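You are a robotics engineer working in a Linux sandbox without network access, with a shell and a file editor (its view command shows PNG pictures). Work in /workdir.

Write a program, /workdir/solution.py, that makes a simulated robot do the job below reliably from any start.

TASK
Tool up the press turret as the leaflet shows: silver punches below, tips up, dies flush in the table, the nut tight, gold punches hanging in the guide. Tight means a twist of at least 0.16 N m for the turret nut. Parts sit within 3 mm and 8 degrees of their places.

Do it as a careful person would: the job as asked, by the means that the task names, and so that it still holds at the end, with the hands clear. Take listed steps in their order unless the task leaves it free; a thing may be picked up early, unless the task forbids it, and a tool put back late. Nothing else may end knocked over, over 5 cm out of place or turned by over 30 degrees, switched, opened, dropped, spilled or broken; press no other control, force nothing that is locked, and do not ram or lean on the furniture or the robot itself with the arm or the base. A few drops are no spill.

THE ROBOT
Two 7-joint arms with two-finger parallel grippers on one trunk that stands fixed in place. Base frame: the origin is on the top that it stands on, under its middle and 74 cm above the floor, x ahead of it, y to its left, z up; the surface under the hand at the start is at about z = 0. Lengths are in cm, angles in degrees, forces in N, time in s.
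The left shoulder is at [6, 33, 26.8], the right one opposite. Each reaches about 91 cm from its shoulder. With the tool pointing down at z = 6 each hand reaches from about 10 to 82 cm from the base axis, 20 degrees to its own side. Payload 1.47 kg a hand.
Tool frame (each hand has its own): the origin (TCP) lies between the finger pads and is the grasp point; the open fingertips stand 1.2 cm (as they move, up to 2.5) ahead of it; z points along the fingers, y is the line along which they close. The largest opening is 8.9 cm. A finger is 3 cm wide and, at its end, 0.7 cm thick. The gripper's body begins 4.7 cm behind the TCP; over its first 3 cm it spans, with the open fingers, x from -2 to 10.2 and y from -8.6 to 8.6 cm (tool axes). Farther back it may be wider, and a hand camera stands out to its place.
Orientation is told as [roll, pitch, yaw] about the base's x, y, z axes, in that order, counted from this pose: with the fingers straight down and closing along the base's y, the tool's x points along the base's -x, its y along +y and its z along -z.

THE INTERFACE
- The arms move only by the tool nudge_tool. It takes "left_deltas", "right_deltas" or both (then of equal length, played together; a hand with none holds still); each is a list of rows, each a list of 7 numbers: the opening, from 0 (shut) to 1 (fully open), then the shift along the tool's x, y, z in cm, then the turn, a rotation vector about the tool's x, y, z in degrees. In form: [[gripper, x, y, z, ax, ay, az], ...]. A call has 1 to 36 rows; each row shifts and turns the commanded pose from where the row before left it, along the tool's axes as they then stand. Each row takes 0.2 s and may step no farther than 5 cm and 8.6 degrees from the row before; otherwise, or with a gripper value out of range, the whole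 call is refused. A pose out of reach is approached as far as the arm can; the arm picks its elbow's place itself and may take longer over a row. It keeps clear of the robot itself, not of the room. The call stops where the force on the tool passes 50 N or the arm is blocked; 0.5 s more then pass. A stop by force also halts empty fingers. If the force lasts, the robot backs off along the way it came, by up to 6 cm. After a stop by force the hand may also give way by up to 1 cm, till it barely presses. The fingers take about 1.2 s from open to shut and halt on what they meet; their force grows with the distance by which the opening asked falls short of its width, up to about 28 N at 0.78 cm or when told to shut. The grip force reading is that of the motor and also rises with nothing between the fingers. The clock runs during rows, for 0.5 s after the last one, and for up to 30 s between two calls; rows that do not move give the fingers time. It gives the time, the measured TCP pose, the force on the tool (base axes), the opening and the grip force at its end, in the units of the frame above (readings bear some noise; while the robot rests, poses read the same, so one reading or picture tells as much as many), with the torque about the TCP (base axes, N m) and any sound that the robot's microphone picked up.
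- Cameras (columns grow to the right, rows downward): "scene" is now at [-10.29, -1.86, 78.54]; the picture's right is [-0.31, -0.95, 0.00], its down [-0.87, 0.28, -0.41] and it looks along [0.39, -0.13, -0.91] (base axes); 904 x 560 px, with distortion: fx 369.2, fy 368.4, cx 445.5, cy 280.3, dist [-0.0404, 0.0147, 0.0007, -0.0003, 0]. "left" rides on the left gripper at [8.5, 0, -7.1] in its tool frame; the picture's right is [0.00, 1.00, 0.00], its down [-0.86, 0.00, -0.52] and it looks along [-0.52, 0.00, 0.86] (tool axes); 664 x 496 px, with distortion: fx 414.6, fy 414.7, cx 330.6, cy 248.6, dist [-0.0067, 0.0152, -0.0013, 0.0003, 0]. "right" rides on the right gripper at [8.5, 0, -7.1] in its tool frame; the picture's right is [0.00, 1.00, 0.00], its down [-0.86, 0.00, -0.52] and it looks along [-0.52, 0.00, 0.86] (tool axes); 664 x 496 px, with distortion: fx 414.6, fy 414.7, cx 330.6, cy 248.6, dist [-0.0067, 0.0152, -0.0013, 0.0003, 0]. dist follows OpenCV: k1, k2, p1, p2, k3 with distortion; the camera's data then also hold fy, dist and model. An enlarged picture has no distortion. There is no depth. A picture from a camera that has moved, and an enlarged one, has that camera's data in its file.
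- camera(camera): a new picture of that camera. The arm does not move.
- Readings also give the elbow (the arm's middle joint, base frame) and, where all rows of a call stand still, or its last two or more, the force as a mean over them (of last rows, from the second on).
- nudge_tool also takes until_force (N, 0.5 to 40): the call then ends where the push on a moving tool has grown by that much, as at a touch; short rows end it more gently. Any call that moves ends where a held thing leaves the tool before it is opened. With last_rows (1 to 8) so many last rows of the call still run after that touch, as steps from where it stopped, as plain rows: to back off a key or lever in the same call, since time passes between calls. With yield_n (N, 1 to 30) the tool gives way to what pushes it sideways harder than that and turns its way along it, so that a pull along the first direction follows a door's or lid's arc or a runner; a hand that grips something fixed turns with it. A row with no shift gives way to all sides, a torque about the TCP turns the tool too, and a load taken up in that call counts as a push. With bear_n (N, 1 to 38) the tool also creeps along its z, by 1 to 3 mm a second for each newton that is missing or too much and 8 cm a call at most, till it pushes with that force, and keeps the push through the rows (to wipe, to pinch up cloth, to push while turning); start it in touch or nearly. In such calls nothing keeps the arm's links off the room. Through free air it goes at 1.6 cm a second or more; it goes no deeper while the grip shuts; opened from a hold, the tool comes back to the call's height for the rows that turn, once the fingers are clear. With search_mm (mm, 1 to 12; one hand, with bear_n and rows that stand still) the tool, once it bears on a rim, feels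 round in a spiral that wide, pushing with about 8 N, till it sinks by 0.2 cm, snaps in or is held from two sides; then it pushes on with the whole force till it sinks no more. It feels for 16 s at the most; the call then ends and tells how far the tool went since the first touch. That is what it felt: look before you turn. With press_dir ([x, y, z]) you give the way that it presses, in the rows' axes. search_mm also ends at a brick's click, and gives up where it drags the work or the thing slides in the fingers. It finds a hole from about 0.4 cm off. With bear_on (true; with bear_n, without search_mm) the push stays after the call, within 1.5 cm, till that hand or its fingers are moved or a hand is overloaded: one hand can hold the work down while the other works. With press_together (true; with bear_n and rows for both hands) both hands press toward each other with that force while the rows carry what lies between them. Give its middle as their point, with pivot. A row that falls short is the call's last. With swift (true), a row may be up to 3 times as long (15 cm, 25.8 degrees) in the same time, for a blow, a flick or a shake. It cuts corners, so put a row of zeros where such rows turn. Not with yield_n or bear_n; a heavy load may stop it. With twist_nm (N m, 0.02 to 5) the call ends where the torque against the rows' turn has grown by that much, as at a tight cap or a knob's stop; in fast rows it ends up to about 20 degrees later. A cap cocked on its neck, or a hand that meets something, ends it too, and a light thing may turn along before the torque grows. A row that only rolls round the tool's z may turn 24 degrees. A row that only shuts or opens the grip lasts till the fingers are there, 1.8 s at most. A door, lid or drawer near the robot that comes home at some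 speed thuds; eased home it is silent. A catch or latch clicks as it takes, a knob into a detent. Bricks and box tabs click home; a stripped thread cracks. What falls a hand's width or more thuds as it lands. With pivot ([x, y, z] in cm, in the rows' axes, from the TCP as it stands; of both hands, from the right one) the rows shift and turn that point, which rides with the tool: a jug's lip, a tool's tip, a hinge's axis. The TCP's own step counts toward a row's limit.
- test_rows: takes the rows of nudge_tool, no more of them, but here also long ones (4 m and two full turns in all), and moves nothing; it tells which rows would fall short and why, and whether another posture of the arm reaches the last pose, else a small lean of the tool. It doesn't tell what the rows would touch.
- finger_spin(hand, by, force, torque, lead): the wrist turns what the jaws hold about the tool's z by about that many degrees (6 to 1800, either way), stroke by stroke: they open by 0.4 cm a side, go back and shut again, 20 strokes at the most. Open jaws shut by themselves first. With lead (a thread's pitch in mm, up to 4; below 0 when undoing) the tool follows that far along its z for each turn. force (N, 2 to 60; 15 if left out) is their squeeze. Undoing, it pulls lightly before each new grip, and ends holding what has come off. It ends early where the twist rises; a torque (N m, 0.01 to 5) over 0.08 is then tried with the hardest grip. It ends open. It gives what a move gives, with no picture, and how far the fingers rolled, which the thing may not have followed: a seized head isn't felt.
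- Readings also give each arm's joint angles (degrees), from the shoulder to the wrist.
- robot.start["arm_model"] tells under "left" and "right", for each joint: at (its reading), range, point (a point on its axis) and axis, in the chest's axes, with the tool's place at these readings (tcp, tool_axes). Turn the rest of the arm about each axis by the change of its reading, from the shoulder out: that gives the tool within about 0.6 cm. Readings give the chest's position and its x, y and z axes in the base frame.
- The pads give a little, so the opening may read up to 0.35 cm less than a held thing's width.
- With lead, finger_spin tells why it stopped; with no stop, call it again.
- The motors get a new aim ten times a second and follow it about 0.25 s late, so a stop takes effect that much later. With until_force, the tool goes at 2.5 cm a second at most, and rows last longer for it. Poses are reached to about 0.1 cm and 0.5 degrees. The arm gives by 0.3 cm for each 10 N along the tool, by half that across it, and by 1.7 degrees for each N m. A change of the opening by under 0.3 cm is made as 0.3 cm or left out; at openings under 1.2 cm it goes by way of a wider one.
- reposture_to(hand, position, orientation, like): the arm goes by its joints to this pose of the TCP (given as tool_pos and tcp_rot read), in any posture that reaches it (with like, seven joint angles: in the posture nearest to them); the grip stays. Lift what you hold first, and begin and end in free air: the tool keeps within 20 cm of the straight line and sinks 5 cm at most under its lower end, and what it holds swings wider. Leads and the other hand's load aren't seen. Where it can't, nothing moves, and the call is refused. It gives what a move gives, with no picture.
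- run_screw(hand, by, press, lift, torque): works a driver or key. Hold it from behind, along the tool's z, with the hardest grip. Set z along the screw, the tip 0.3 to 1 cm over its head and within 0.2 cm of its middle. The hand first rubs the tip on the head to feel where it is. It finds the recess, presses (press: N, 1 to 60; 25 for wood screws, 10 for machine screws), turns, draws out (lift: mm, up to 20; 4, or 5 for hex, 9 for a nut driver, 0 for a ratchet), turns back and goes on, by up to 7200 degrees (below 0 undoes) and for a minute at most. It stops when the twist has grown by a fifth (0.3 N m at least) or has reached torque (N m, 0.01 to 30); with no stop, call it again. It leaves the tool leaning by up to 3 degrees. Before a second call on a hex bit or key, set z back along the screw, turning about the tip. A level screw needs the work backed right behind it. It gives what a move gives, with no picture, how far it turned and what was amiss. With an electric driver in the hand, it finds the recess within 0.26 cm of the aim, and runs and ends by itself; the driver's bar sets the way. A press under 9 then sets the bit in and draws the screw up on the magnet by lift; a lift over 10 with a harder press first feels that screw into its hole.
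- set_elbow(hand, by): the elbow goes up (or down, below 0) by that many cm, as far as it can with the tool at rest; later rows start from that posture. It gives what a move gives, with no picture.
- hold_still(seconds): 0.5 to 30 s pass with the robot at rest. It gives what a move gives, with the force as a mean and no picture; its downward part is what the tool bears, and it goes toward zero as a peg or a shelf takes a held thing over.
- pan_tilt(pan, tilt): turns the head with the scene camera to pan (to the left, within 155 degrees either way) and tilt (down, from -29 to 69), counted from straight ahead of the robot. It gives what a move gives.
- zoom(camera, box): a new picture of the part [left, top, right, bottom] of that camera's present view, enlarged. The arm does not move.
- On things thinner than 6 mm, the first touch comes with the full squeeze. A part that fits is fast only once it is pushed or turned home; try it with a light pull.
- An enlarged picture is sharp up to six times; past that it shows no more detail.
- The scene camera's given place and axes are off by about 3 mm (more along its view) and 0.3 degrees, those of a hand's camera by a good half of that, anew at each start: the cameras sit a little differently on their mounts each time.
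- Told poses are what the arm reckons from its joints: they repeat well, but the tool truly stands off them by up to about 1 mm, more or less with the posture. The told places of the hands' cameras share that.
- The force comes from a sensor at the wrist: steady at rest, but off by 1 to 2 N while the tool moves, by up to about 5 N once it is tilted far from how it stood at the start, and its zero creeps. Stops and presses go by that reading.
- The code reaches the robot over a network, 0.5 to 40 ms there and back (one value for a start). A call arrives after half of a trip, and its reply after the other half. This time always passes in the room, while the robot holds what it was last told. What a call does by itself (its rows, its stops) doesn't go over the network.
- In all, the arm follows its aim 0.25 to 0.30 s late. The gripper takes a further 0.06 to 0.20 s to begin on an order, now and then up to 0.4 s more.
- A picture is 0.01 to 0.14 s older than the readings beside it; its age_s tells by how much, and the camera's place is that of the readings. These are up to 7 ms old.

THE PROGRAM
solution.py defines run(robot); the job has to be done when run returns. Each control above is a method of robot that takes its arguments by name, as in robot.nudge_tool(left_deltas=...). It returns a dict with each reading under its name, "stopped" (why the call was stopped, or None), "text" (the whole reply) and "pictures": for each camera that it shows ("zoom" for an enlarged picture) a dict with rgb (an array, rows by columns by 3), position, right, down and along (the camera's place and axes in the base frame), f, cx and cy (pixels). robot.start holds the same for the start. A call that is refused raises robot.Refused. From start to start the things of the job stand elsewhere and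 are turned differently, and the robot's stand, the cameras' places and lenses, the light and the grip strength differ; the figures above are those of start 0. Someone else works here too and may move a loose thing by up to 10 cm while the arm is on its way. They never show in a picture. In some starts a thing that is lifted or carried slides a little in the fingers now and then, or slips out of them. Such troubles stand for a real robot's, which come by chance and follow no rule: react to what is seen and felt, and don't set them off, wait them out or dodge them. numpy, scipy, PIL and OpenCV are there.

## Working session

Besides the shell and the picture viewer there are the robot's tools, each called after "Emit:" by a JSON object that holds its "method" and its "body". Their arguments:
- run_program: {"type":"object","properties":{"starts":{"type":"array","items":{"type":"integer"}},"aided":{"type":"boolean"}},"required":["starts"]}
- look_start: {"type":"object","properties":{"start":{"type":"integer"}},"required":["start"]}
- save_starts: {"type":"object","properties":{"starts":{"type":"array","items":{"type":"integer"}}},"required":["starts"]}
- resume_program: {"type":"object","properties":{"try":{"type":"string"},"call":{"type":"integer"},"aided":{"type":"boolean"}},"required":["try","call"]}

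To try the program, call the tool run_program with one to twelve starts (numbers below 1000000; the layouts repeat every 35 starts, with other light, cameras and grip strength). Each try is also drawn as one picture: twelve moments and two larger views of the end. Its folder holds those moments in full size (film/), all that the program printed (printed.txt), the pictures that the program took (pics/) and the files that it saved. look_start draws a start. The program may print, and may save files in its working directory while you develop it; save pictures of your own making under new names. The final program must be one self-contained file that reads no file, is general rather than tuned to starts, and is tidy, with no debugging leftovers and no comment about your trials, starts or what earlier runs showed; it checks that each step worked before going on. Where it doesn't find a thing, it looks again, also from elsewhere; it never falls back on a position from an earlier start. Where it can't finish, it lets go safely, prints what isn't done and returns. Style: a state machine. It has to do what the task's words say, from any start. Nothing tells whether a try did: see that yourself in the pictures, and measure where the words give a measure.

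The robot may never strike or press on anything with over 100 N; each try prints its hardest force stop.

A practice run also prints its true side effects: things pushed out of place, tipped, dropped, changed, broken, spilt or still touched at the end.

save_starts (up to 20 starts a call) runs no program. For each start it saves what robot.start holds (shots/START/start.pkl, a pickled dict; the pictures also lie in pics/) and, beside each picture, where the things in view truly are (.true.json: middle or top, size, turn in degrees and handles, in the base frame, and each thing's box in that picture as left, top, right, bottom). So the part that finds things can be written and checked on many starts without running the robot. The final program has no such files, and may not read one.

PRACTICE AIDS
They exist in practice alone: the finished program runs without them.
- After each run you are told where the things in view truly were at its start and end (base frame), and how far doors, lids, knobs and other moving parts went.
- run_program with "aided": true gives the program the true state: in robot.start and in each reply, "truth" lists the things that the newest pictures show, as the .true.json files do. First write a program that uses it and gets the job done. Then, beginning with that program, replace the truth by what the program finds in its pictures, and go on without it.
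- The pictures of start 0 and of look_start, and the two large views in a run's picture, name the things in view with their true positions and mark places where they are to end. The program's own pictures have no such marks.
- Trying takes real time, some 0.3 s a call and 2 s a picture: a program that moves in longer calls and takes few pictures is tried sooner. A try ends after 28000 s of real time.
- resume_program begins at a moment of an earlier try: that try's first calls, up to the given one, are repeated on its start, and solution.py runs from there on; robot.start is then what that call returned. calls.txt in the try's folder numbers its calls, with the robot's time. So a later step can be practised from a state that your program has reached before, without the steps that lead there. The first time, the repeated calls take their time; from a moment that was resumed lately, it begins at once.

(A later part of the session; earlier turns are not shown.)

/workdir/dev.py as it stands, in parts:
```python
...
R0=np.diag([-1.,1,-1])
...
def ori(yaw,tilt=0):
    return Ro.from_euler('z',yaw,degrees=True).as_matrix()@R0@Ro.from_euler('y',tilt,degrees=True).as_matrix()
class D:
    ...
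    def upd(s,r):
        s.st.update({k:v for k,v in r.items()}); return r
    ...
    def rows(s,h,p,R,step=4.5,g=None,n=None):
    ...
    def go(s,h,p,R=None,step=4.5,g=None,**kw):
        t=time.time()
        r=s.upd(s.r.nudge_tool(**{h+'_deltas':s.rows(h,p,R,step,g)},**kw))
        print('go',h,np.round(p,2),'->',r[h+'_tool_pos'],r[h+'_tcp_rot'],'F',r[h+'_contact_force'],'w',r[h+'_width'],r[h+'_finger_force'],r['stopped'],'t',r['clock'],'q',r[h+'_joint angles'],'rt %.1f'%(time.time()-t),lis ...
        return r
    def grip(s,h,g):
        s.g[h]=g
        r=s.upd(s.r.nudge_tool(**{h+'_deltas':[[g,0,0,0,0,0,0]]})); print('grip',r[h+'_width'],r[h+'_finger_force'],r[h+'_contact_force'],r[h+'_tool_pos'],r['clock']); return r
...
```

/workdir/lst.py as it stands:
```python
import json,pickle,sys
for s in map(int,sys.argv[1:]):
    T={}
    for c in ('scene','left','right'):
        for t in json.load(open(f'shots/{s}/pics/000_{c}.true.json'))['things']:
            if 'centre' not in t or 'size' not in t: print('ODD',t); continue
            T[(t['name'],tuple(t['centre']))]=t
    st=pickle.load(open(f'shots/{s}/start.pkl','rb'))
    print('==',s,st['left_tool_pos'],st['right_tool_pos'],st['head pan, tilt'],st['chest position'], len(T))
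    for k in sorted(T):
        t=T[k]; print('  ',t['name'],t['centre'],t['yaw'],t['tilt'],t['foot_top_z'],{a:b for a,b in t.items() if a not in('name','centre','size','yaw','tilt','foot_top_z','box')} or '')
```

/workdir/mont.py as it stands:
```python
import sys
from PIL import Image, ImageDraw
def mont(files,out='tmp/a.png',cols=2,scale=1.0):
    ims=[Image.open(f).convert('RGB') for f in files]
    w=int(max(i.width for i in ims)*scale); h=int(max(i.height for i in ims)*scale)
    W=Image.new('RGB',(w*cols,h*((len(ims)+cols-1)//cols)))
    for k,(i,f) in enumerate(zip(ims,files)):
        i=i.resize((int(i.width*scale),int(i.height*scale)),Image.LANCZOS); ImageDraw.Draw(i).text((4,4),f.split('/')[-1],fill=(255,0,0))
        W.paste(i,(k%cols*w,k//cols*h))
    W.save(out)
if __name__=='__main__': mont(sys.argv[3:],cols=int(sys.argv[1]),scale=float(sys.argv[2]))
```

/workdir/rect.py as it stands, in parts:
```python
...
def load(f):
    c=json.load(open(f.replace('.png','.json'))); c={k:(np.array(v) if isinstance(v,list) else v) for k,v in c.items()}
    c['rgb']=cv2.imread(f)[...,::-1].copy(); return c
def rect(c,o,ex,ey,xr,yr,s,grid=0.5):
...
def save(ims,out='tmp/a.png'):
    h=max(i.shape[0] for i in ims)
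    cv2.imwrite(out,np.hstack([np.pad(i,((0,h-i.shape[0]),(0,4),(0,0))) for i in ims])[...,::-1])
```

View /workdir/tmp/a.png

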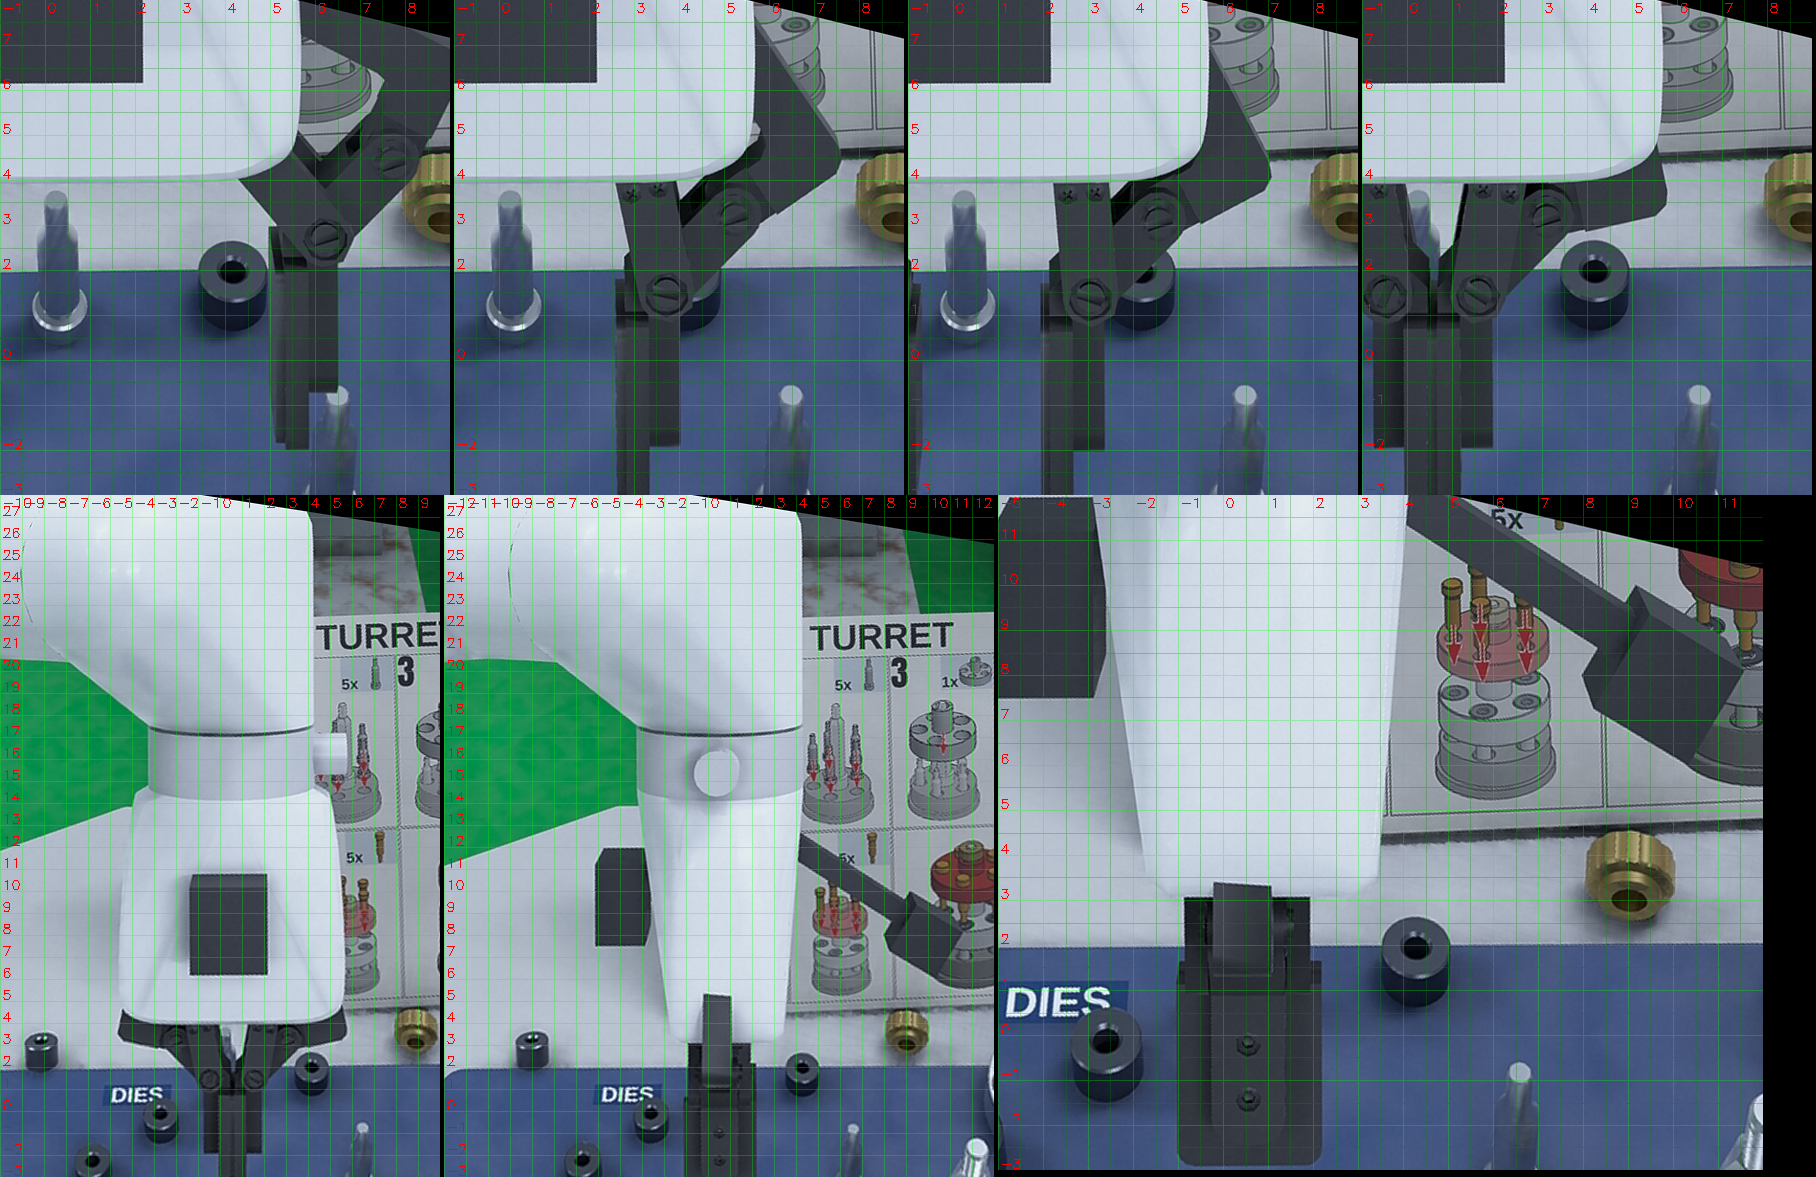

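```bash
cd /workdir
python3 -c "
from rect import *
L=lambda n:load(f'runs/006_start0/pics/{n:03d}_zoom.png')
X=[1,0,0];Y=[0,1,0]
save([rect(L(17),[25.5,-13,4.6],X,Y,(-1.5,1.5),(-5.6,2),110,.5),rect(L(18),[25.5,-13,16.4],X,Y,(-1.6,1.6),(-1.6,1.6),130),rect(L(20),[39.3,-22.8,3.8],X,Y,(-1.8,1.8),(-2,5.6),110),rect(L(24),[37.1,-38.9,2.8],X,Y,(-2.2,2.2),(-2,5.6),110)])
"
```

```text
(no output)
```

View /workdir/tmp/a.png

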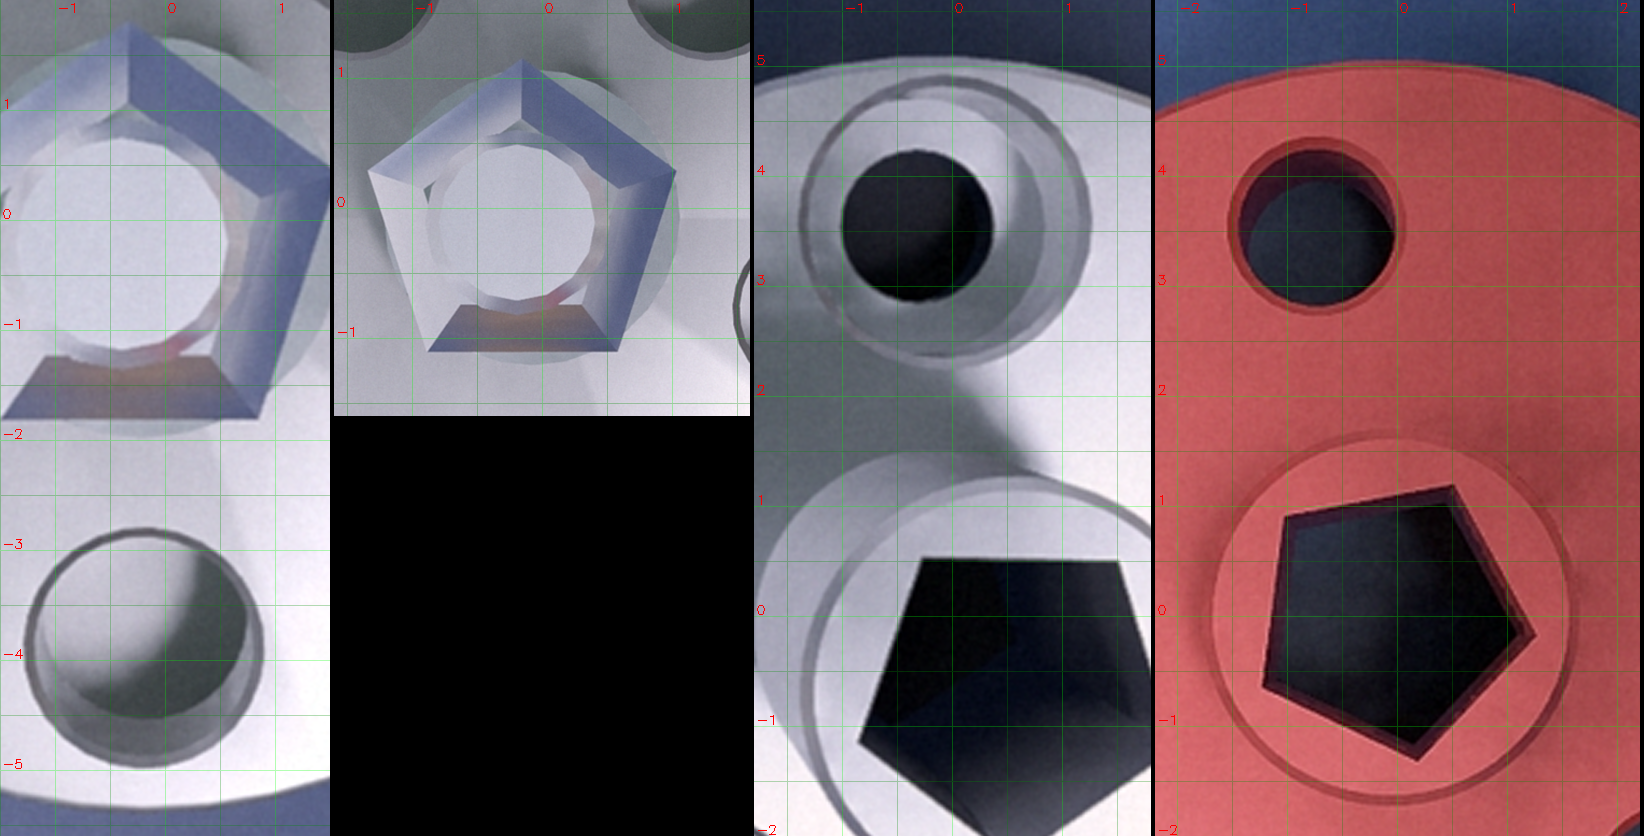

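```bash
cd /workdir; cat > solution.py <<'E'
import sys,os; sys.path.insert(0,'/workdir')
from dev import *
def st(d,h,t=.5):
    r=d.upd(d.r.hold_still(seconds=t)); print('  still',r[h+'_tool_pos'],r[h+'_tcp_rot'],r[h+'_contact_force'],r[h+'_ft_torque'],r['clock'])
def raw(d,h,rows,**kw):
    r=d.upd(d.r.nudge_tool(**{h+'_deltas':rows},**kw)); print('  raw',rows[0],len(rows),kw,r[h+'_tool_pos'],r[h+'_tcp_rot'],r[h+'_contact_force'],r['stopped'],r['clock']); return r
def run(robot):
    d=D(robot); h='left'
    d.go(h,[30,25,25],ori(60,20)); st(d,h); st(d,h); st(d,h)
    d.grip(h,0)
    d.go(h,[25,32,8],ori(60,0)); st(d,h); st(d,h)
    for i in range(3): raw(d,h,[[0,0.02,0,0,0,0,0]])
    for i in range(3): raw(d,h,[[0,0,0,0,0,0,0]])
    r=raw(d,h,[[0,0,0,.5,0,0,0]]*16,until_force=3); print(r['text'][:400]); st(d,h)
    raw(d,h,[[0,0,0,.2,0,0,0]]); st(d,h)
    raw(d,h,[[0,0,0,0,0,0,0]]); st(d,h)
    raw(d,h,[[0,0,0,.2,0,0,0]]); st(d,h)
    raw(d,h,[[0,0,0,-.2,0,0,0]]); st(d,h)
    raw(d,h,[[0,0,0,-1,0,0,0]]); st(d,h)
    r=raw(d,h,[[0,0,0,.1,0,0,0]]*16,until_force=3); st(d,h)
    raw(d,h,[[0,0,0,-1,0,0,0]]); st(d,h)
    r=raw(d,h,[[0,0,0,0,0,0,0]]*10,bear_n=6); print(r['text'][:400]); st(d,h)
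    for g in (.15,.27,.36,.5,.7):
        raw(d,h,[[g,0,0,-1,0,0,0]]+[[g,0,0,0,0,0,0]]*3)
        r=raw(d,h,[[g,0,0,.1,0,0,0]]*30,until_force=2); print('W',r['left_width']); st(d,h)
    raw(d,h,[[1,0,0,-5,0,0,0]]*3)
    r=robot.zoom(camera='left',box=[0,0,664,496]); print({k:v for k,v in r['pictures']['zoom'].items() if k!='rgb'},r['pictures']['zoom']['rgb'].shape, r['text'])
    r=robot.camera(camera='left'); print({k:v for k,v in r['pictures']['left'].items() if k!='rgb'})
    r=robot.zoom(camera='left',box=[100,50,200,250]); print({k:v for k,v in r['pictures']['zoom'].items() if k!='rgb'},r['pictures']['zoom']['rgb'].shape)
    r=robot.zoom(camera='left',box=[-50,-50,200,150]); print({k:v for k,v in r['pictures']['zoom'].items() if k!='rgb'},r['pictures']['zoom']['rgb'].shape)
E
```

```text
(no output)
```

Emit:
{"method": "run_program", "body": {"starts": [1]}}

```text
start 1: the program crashed; ended at 66 s after 52 calls; force stops 0; side effects: none; picture: runs/008_start1/film.png
truly, at the start (base frame, cm): die table middle [37.4, -26.5, 4.4], turned -90.0 degrees; punch guide middle [37.4, -40.2, 2.6], turned -90.0 degrees; lower punch middle [34.4, -9.1, 4.2], turned 5.0 degrees; turret die middle [43.8, -13.7, 1.4], turned -59.0 degrees; upper punch middle [25.2, -24.7, 4.2], turned 155.0 degrees; lower punch middle [33.7, -1.6, 4.2], turned -142.0 degrees; turret die middle [25.5, 6.0, 1.7], turned -38.0 degrees; upper punch middle [19.2, -36.3, 4.2], turned 101.0 degrees; lower punch middle [31.4, 5.3, 4.2], turned 77.0 degrees; turret die middle [19.0, 12.2, 1.7], turned -175.0 degrees; upper punch middle [20.9, -25.1, 4.2], turned 171.0 degrees; lower punch middle [36.9, 12.8, 4.2], turned -108.0 degrees; turret die middle [41.7, -3.7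, 1.7], turned -11.0 degrees; upper punch middle [34.0, -17.0, 4.2], turned 89.0 degrees; lower punch middle [20.9, 18.5, 4.2], turned 63.0 degrees; turret die middle [43.9, -8.4, 1.4], turned -25.0 degrees
truly, at the end (base frame, cm): die table middle [37.4, -26.5, 4.4], turned -90.0 degrees; punch guide middle [37.4, -40.2, 2.6], turned -90.0 degrees; lower punch middle [34.4, -9.1, 4.2], turned 5.0 degrees; turret die middle [43.8, -13.7, 1.4], turned -59.0 degrees; upper punch middle [25.2, -24.7, 4.2], turned 155.0 degrees; lower punch middle [33.7, -1.6, 4.2], turned -142.0 degrees; turret die middle [25.5, 6.0, 1.7], turned -38.0 degrees; upper punch middle [19.2, -36.3, 4.2], turned 101.0 degrees; lower punch middle [31.4, 5.3, 4.2], turned 77.0 degrees; turret die middle [19.0, 12.2, 1.7], turned -175.0 degrees; upper punch middle [20.9, -25.1, 4.2], turned 171.0 degrees; lower punch middle [36.9, 12.8, 4.2], turned -108.0 degrees; turret die middle [41.7, -3.7, 1.7], turned -11.0 degrees; upper punch middle [34.0, -17.0, 4.2], turned 89.0 degrees; lower punch middle [20.9, 18.5, 4.2], turned 63.0 degrees; turret die middle [43.9, -8.4, 1.4], turned -25.0 degrees
.0, -0.3] None 54.6
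  raw [0.5, 0, 0, 0.1, 0, 0, 0] 30 {'until_force': 2} [24.97, 32.06, 2.37] [0.0, 0.1, 59.9] [0.0, 0.0, 0.0] stopped in row 13 (left hand): the force on the tool changed by as much as was asked; the commanded pose now lies on the row's line, as far along as the tool got 57.8
W 4.39
  still [24.97, 32.06, 2.37] [0.0, 0.1, 59.9] [-0.1, -0.1, 0.2] [-0.02, -0.02, -0.01] 58.8
  raw [0.7, 0, 0, -1, 0, 0, 0] 4 {} [24.93, 32.08, 3.37] [0.0, 0.1, 59.9] [0.0, 0.1, -0.2] None 60.1
  raw [0.7, 0, 0, 0.1, 0, 0, 0] 30 {'until_force': 2} [24.91, 32.05, 2.07] [0.0, 0.1, 59.9] [0.2, 0.1, 0.3] stopped in row 15 (left hand): the force on the tool changed by as much as was asked; the commanded pose now lies on the row's line, as far along as the tool got 63.7
W 6.19
  still [24.91, 32.05, 2.07] [0.0, 0.1, 59.9] [0.2, 0.4, 0.5] [-0.02, -0.03, 0.0] 64.7
  raw [1, 0, 0, -5, 0, 0, 0] 3 {} [24.85, 32.01, 17.04] [-0.2, -0.1, 59.9] [0.1, 0.0, -0.3] None 65.8
{'position': array([20.59, 24.71, 24.09]), 'right': array([-0.8658,  0.5003, -0.0023]), 'down': array([0.4268, 0.7408, 0.5187]), 'along': array([ 0.2612,  0.4482, -0.8549]), 'f': 415.4, 'cx': 330.8, 'cy': 248.9, 'age_s': 0.062} (498, 664, 3) 1.00 times; it has an f, cx and cy of its own
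{'position': array([20.6 , 24.71, 24.09]), 'right': array([-0.8659,  0.5002, -0.0019]), 'down': array([0.4269, 0.7408, 0.5186]), 'along': array([ 0.2608,  0.4483, -0.855 ]), 'f': 414.6, 'cx': 330.6, 'cy': 248.6, 'fy': 414.7, 'dist': array([-0.0067,  0.0152, -0.0013,  0.0003,  0.    ]), 'model': 'radial', 'age_s': 0.082}
{'position': array([20.61, 24.71, 24.09]), 'right': array([-0.8659,  0.5001, -0.0014]), 'down': array([0.427 , 0.7407, 0.5187]), 'along': array([ 0.2604,  0.4486, -0.8549]), 'f': 1033.4, 'cx': 782.4, 'cy': 494.1, 'age_s': 0.069} (498, 664, 3)
Traceback (most recent call last):
  File "solution.py", line 30, in run
    r=robot.zoom(camera='left',box=[-50,-50,200,150]); print({k:v for k,v in r['pictures']['zoom'].items() if k!='rgb'},r['pictures']['zoom']['rgb'].shape)
Refused: -50 is not a number from 0 to 664
```

```bash
cd /workdir; cat runs/008_start1/printed.txt | cut -c1-330 | grep -v "^left_\|^right_"
```

```text
go left [30 25 25] -> [29.95, 25.01, 24.92] [-0.3, 20.4, 60.1] F [-0.1, -0.3, 0.3] w 8.89 0.1 None t 2.2 q [11.2, -39.3, -7.7, 147.6, 14.0, 80.0, -117.7] rt 1.3 []
  still [30.04, 24.96, 24.92] [-0.1, 20.2, 59.9] [-0.2, -0.3, 0.2] [0.05, -0.04, 0.0] 3.2
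  still [30.04, 24.96, 24.92] [-0.1, 20.2, 59.9] [-0.2, -0.3, 0.2] [0.06, -0.04, 0.0] 4.2
  still [30.04, 24.96, 24.92] [-0.1, 20.2, 59.9] [-0.2, -0.3, 0.1] [0.04, -0.04, -0.01] 5.2
grip 0.0 22.3 [-0.2, -0.2, 0.2] [30.03, 24.95, 24.91] 7.2
go left [25 32  8] -> [24.98, 32.11, 8.07] [0.0, 0.2, 59.9] F [-0.2, 0.1, 0.2] w 0.0 22.4 None t 9.2 q [19.2, -53.9, -26.7, 181.0, -26.8, 53.0, -100.4] rt 1.6 []
  still [24.99, 32.11, 8.1] [0.1, 0.1, 59.9] [0.0, 0.0, 0.0] [-0.01, 0.0, 0.01] 10.2
  still [24.99, 32.11, 8.09] [0.1, 0.1, 59.9] [-0.1, 0.0, 0.1] [-0.01, -0.02, 0.01] 11.2
  raw [0, 0.02, 0, 0, 0, 0, 0] 1 {} [24.99, 32.11, 8.09] [0.1, 0.1, 59.9] [-0.1, 0.0, 0.0] None 12.0
  raw [0, 0.02, 0, 0, 0, 0, 0] 1 {} [24.99, 32.11, 8.09] [0.1, 0.1, 59.9] [0.0, 0.0, 0.0] None 12.7
  raw [0, 0.02, 0, 0, 0, 0, 0] 1 {} [24.97, 32.01, 8.07] [0.0, 0.1, 59.9] [-0.2, 0.0, 0.0] None 13.5
  raw [0, 0, 0, 0, 0, 0, 0] 1 {} [24.98, 32.02, 8.08] [0.0, 0.1, 59.9] [-0.2, 0.0, 0.0] None 14.2
  raw [0, 0, 0, 0, 0, 0, 0] 1 {} [24.98, 32.02, 8.08] [0.0, 0.1, 59.9] [-0.1, 0.0, 0.0] None 14.9
  raw [0, 0, 0, 0, 0, 0, 0] 1 {} [24.98, 32.02, 8.08] [0.0, 0.1, 59.9] [-0.2, 0.0, 0.0] None 15.7
  raw [0, 0, 0, 0.5, 0, 0, 0] 16 {'until_force': 3} [24.99, 32.12, 2.41] [0.1, 0.1, 59.9] [0.1, 0.0, 0.8] stopped in row 13 (left hand): the force on the tool changed by as much as was asked; the commanded pose now lies on the row's line, as far along as the tool got 19.4
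clock: 19.4
righ
  still [24.97, 32.1, 2.41] [0.0, 0.1, 59.9] [0.2, 0.2, 0.4] [0.02, -0.01, 0.0] 20.4
  raw [0, 0, 0, 0.2, 0, 0, 0] 1 {} [24.98, 32.1, 2.41] [0.1, 0.1, 59.9] [-3.0, 0.7, 8.4] None 21.2
  still [24.98, 32.1, 2.41] [0.1, 0.1, 59.9] [-2.9, 0.4, 8.5] [0.05, 0.03, 0.02] 22.2
  raw [0, 0, 0, 0, 0, 0, 0] 1 {} [24.98, 32.1, 2.41] [0.1, 0.1, 59.9] [-2.9, 0.5, 8.4] None 22.9
  still [24.98, 32.1, 2.41] [0.1, 0.1, 59.9] [-2.9, 0.5, 8.4] [0.03, 0.04, 0.01] 23.9
  raw [0, 0, 0, 0.2, 0, 0, 0] 1 {} [24.98, 32.1, 2.41] [0.2, 0.1, 59.9] [-6.3, 1.3, 17.1] None 24.7
  still [24.98, 32.1, 2.41] [0.2, 0.1, 59.9] [-6.1, 1.0, 17.0] [0.06, 0.1, 0.01] 25.7
  raw [0, 0, 0, -0.2, 0, 0, 0] 1 {} [24.98, 32.1, 2.41] [0.1, 0.1, 59.9] [-3.3, 0.4, 8.9] None 26.4
  still [24.98, 32.1, 2.41] [0.1, 0.1, 59.9] [-3.2, 0.7, 8.7] [0.03, 0.03, 0.0] 27.4
  raw [0, 0, 0, -1, 0, 0, 0] 1 {} [24.9, 32.0, 3.23] [0.0, 0.1, 59.8] [-0.2, 0.1, -0.2] None 28.1
  still [24.92, 32.03, 3.23] [0.0, 0.1, 59.9] [-0.1, 0.2, -0.3] [-0.02, -0.03, -0.01] 29.1
  raw [0, 0, 0, 0.1, 0, 0, 0] 16 {'until_force': 3} [24.94, 32.06, 2.42] [0.0, 0.1, 59.9] [0.0, 0.1, -0.1] stopped in row 10 (left hand): the force on the tool changed by as much as was asked; the commanded pose now lies on the row's line, as far along as the tool got 31.6
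  still [24.93, 32.05, 2.42] [0.0, 0.1, 59.9] [0.0, 0.0, -0.1] [0.01, 0.0, -0.01] 32.6
  raw [0, 0, 0, -1, 0, 0, 0] 1 {} [24.9, 32.02, 3.43] [0.0, 0.1, 59.8] [-0.3, 0.0, -0.3] None 33.3
  still [24.93, 32.05, 3.42] [0.0, 0.1, 59.9] [-0.1, 0.1, -0.2] [-0.02, -0.03, -0.01] 34.3
  raw [0, 0, 0, 0, 0, 0, 0] 10 {'bear_n': 6} [24.94, 32.04, 2.42] [0.1, 0.1, 59.9] [-2.2, 0.2, 4.7] None 36.8
clock: 36.8
rig
  still [24.94, 32.04, 2.42] [0.1, 0.1, 59.9] [-2.1, 0.3, 4.7] [0.01, 0.03, 0.01] 37.9
  raw [0.15, 0, 0, -1, 0, 0, 0] 4 {} [24.96, 32.07, 3.28] [0.1, 0.1, 59.9] [0.0, 0.0, -0.2] None 39.2
  raw [0.15, 0, 0, 0.1, 0, 0, 0] 30 {'until_force': 2} [24.93, 32.03, 2.54] [0.1, 0.1, 59.9] [0.0, 0.0, -0.1] stopped in row 10 (left hand): the force on the tool changed by as much as was asked; the commanded pose now lies on the row's line, as far along as the tool got 41.6
W 1.27
  still [24.94, 32.03, 2.54] [0.1, 0.1, 59.9] [0.1, -0.1, -0.1] [0.02, 0.02, -0.01] 42.6
  raw [0.27, 0, 0, -1, 0, 0, 0] 4 {} [24.98, 32.05, 3.53] [0.1, 0.1, 59.9] [-0.1, -0.1, -0.2] None 44.0
  raw [0.27, 0, 0, 0.1, 0, 0, 0] 30 {'until_force': 2} [24.99, 32.06, 2.52] [0.1, 0.1, 59.9] [-0.1, 0.1, 0.2] stopped in row 12 (left hand): the force on the tool changed by as much as was asked; the commanded pose now lies on the row's line, as far along as the tool got 46.9
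W 2.39
  still [24.98, 32.05, 2.52] [0.1, 0.1, 59.9] [-0.1, 0.1, 0.1] [0.0, -0.02, 0.0] 47.9
  raw [0.36, 0, 0, -1, 0, 0, 0] 4 {} [24.97, 32.06, 3.49] [0.1, 0.1, 59.9] [0.1, 0.0, -0.4] None 49.3
  raw [0.36, 0, 0, 0.1, 0, 0, 0] 30 {'until_force': 2} [24.97, 32.05, 2.5] [0.1, 0.1, 59.9] [0.0, -0.2, 0.5] stopped in row 13 (left hand): the force on the tool changed by as much as was asked; the commanded pose now lies on the row's line, as far along as the tool got 52.3
W 3.2
  still [24.97, 32.05, 2.5] [0.1, 0.1, 59.9] [-0.1, 0.0, 0.2] [-0.02, -0.03, 0.0] 53.3
  raw [0.5, 0, 0, -1, 0, 0, 0] 4 {} [24.98, 32.05, 3.45] [0.1, 0.1, 59.9] [-0.1, 0.0, -0.3] None 54.6
  raw [0.5, 0, 0, 0.1, 0, 0, 0] 30 {'until_force': 2} [24.97, 32.06, 2.37] [0.0, 0.1, 59.9] [0.0, 0.0, 0.0] stopped in row 13 (left hand): the force on the tool changed by as much as was asked; the commanded pose now lies on the row's line, as far along as the tool got 57.8
W 4.39
  still [24.97, 32.06, 2.37] [0.0, 0.1, 59.9] [-0.1, -0.1, 0.2] [-0.02, -0.02, -0.01] 58.8
  raw [0.7, 0, 0, -1, 0, 0, 0] 4 {} [24.93, 32.08, 3.37] [0.0, 0.1, 59.9] [0.0, 0.1, -0.2] None 60.1
  raw [0.7, 0, 0, 0.1, 0, 0, 0] 30 {'until_force': 2} [24.91, 32.05, 2.07] [0.0, 0.1, 59.9] [0.2, 0.1, 0.3] stopped in row 15 (left hand): the force on the tool changed by as much as was asked; the commanded pose now lies on the row's line, as far along as the tool got 63.7
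W 6.19
  still [24.91, 32.05, 2.07] [0.0, 0.1, 59.9] [0.2, 0.4, 0.5] [-0.02, -0.03, 0.0] 64.7
  raw [1, 0, 0, -5, 0, 0, 0] 3 {} [24.85, 32.01, 17.04] [-0.2, -0.1, 59.9] [0.1, 0.0, -0.3] None 65.8
{'position': array([20.59, 24.71, 24.09]), 'right': array([-0.8658,  0.5003, -0.0023]), 'down': array([0.4268, 0.7408, 0.5187]), 'along': array([ 0.2612,  0.4482, -0.8549]), 'f': 415.4, 'cx': 330.8, 'cy': 248.9, 'age_s': 0.062} (498, 664, 3) 1.00 times; it has an f, cx and cy of its own
{'position': array([20.6 , 24.71, 24.09]), 'right': array([-0.8659,  0.5002, -0.0019]), 'down': array([0.4269, 0.7408, 0.5186]), 'along': array([ 0.2608,  0.4483, -0.855 ]), 'f': 414.6, 'cx': 330.6, 'cy': 248.6, 'fy': 414.7, 'dist': array([-0.0067,  0.0152, -0.0013,  0.0003,  0.    ]), 'model': 'radial', 'age_s': 0.082}
{'position': array([20.61, 24.71, 24.09]), 'right': array([-0.8659,  0.5001, -0.0014]), 'down': array([0.427 , 0.7407, 0.5187]), 'along': array([ 0.2604,  0.4486, -0.8549]), 'f': 1033.4, 'cx': 782.4, 'cy': 494.1, 'age_s': 0.069} (498, 664, 3)
Traceback (most recent call last):
  File "solution.py", line 30, in run
    r=robot.zoom(camera='left',box=[-50,-50,200,150]); print({k:v for k,v in r['pictures']['zoom'].items() if k!='rgb'},r['pictures']['zoom']['rgb'].shape)
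Refused: -50 is not a number from 0 to 664
```

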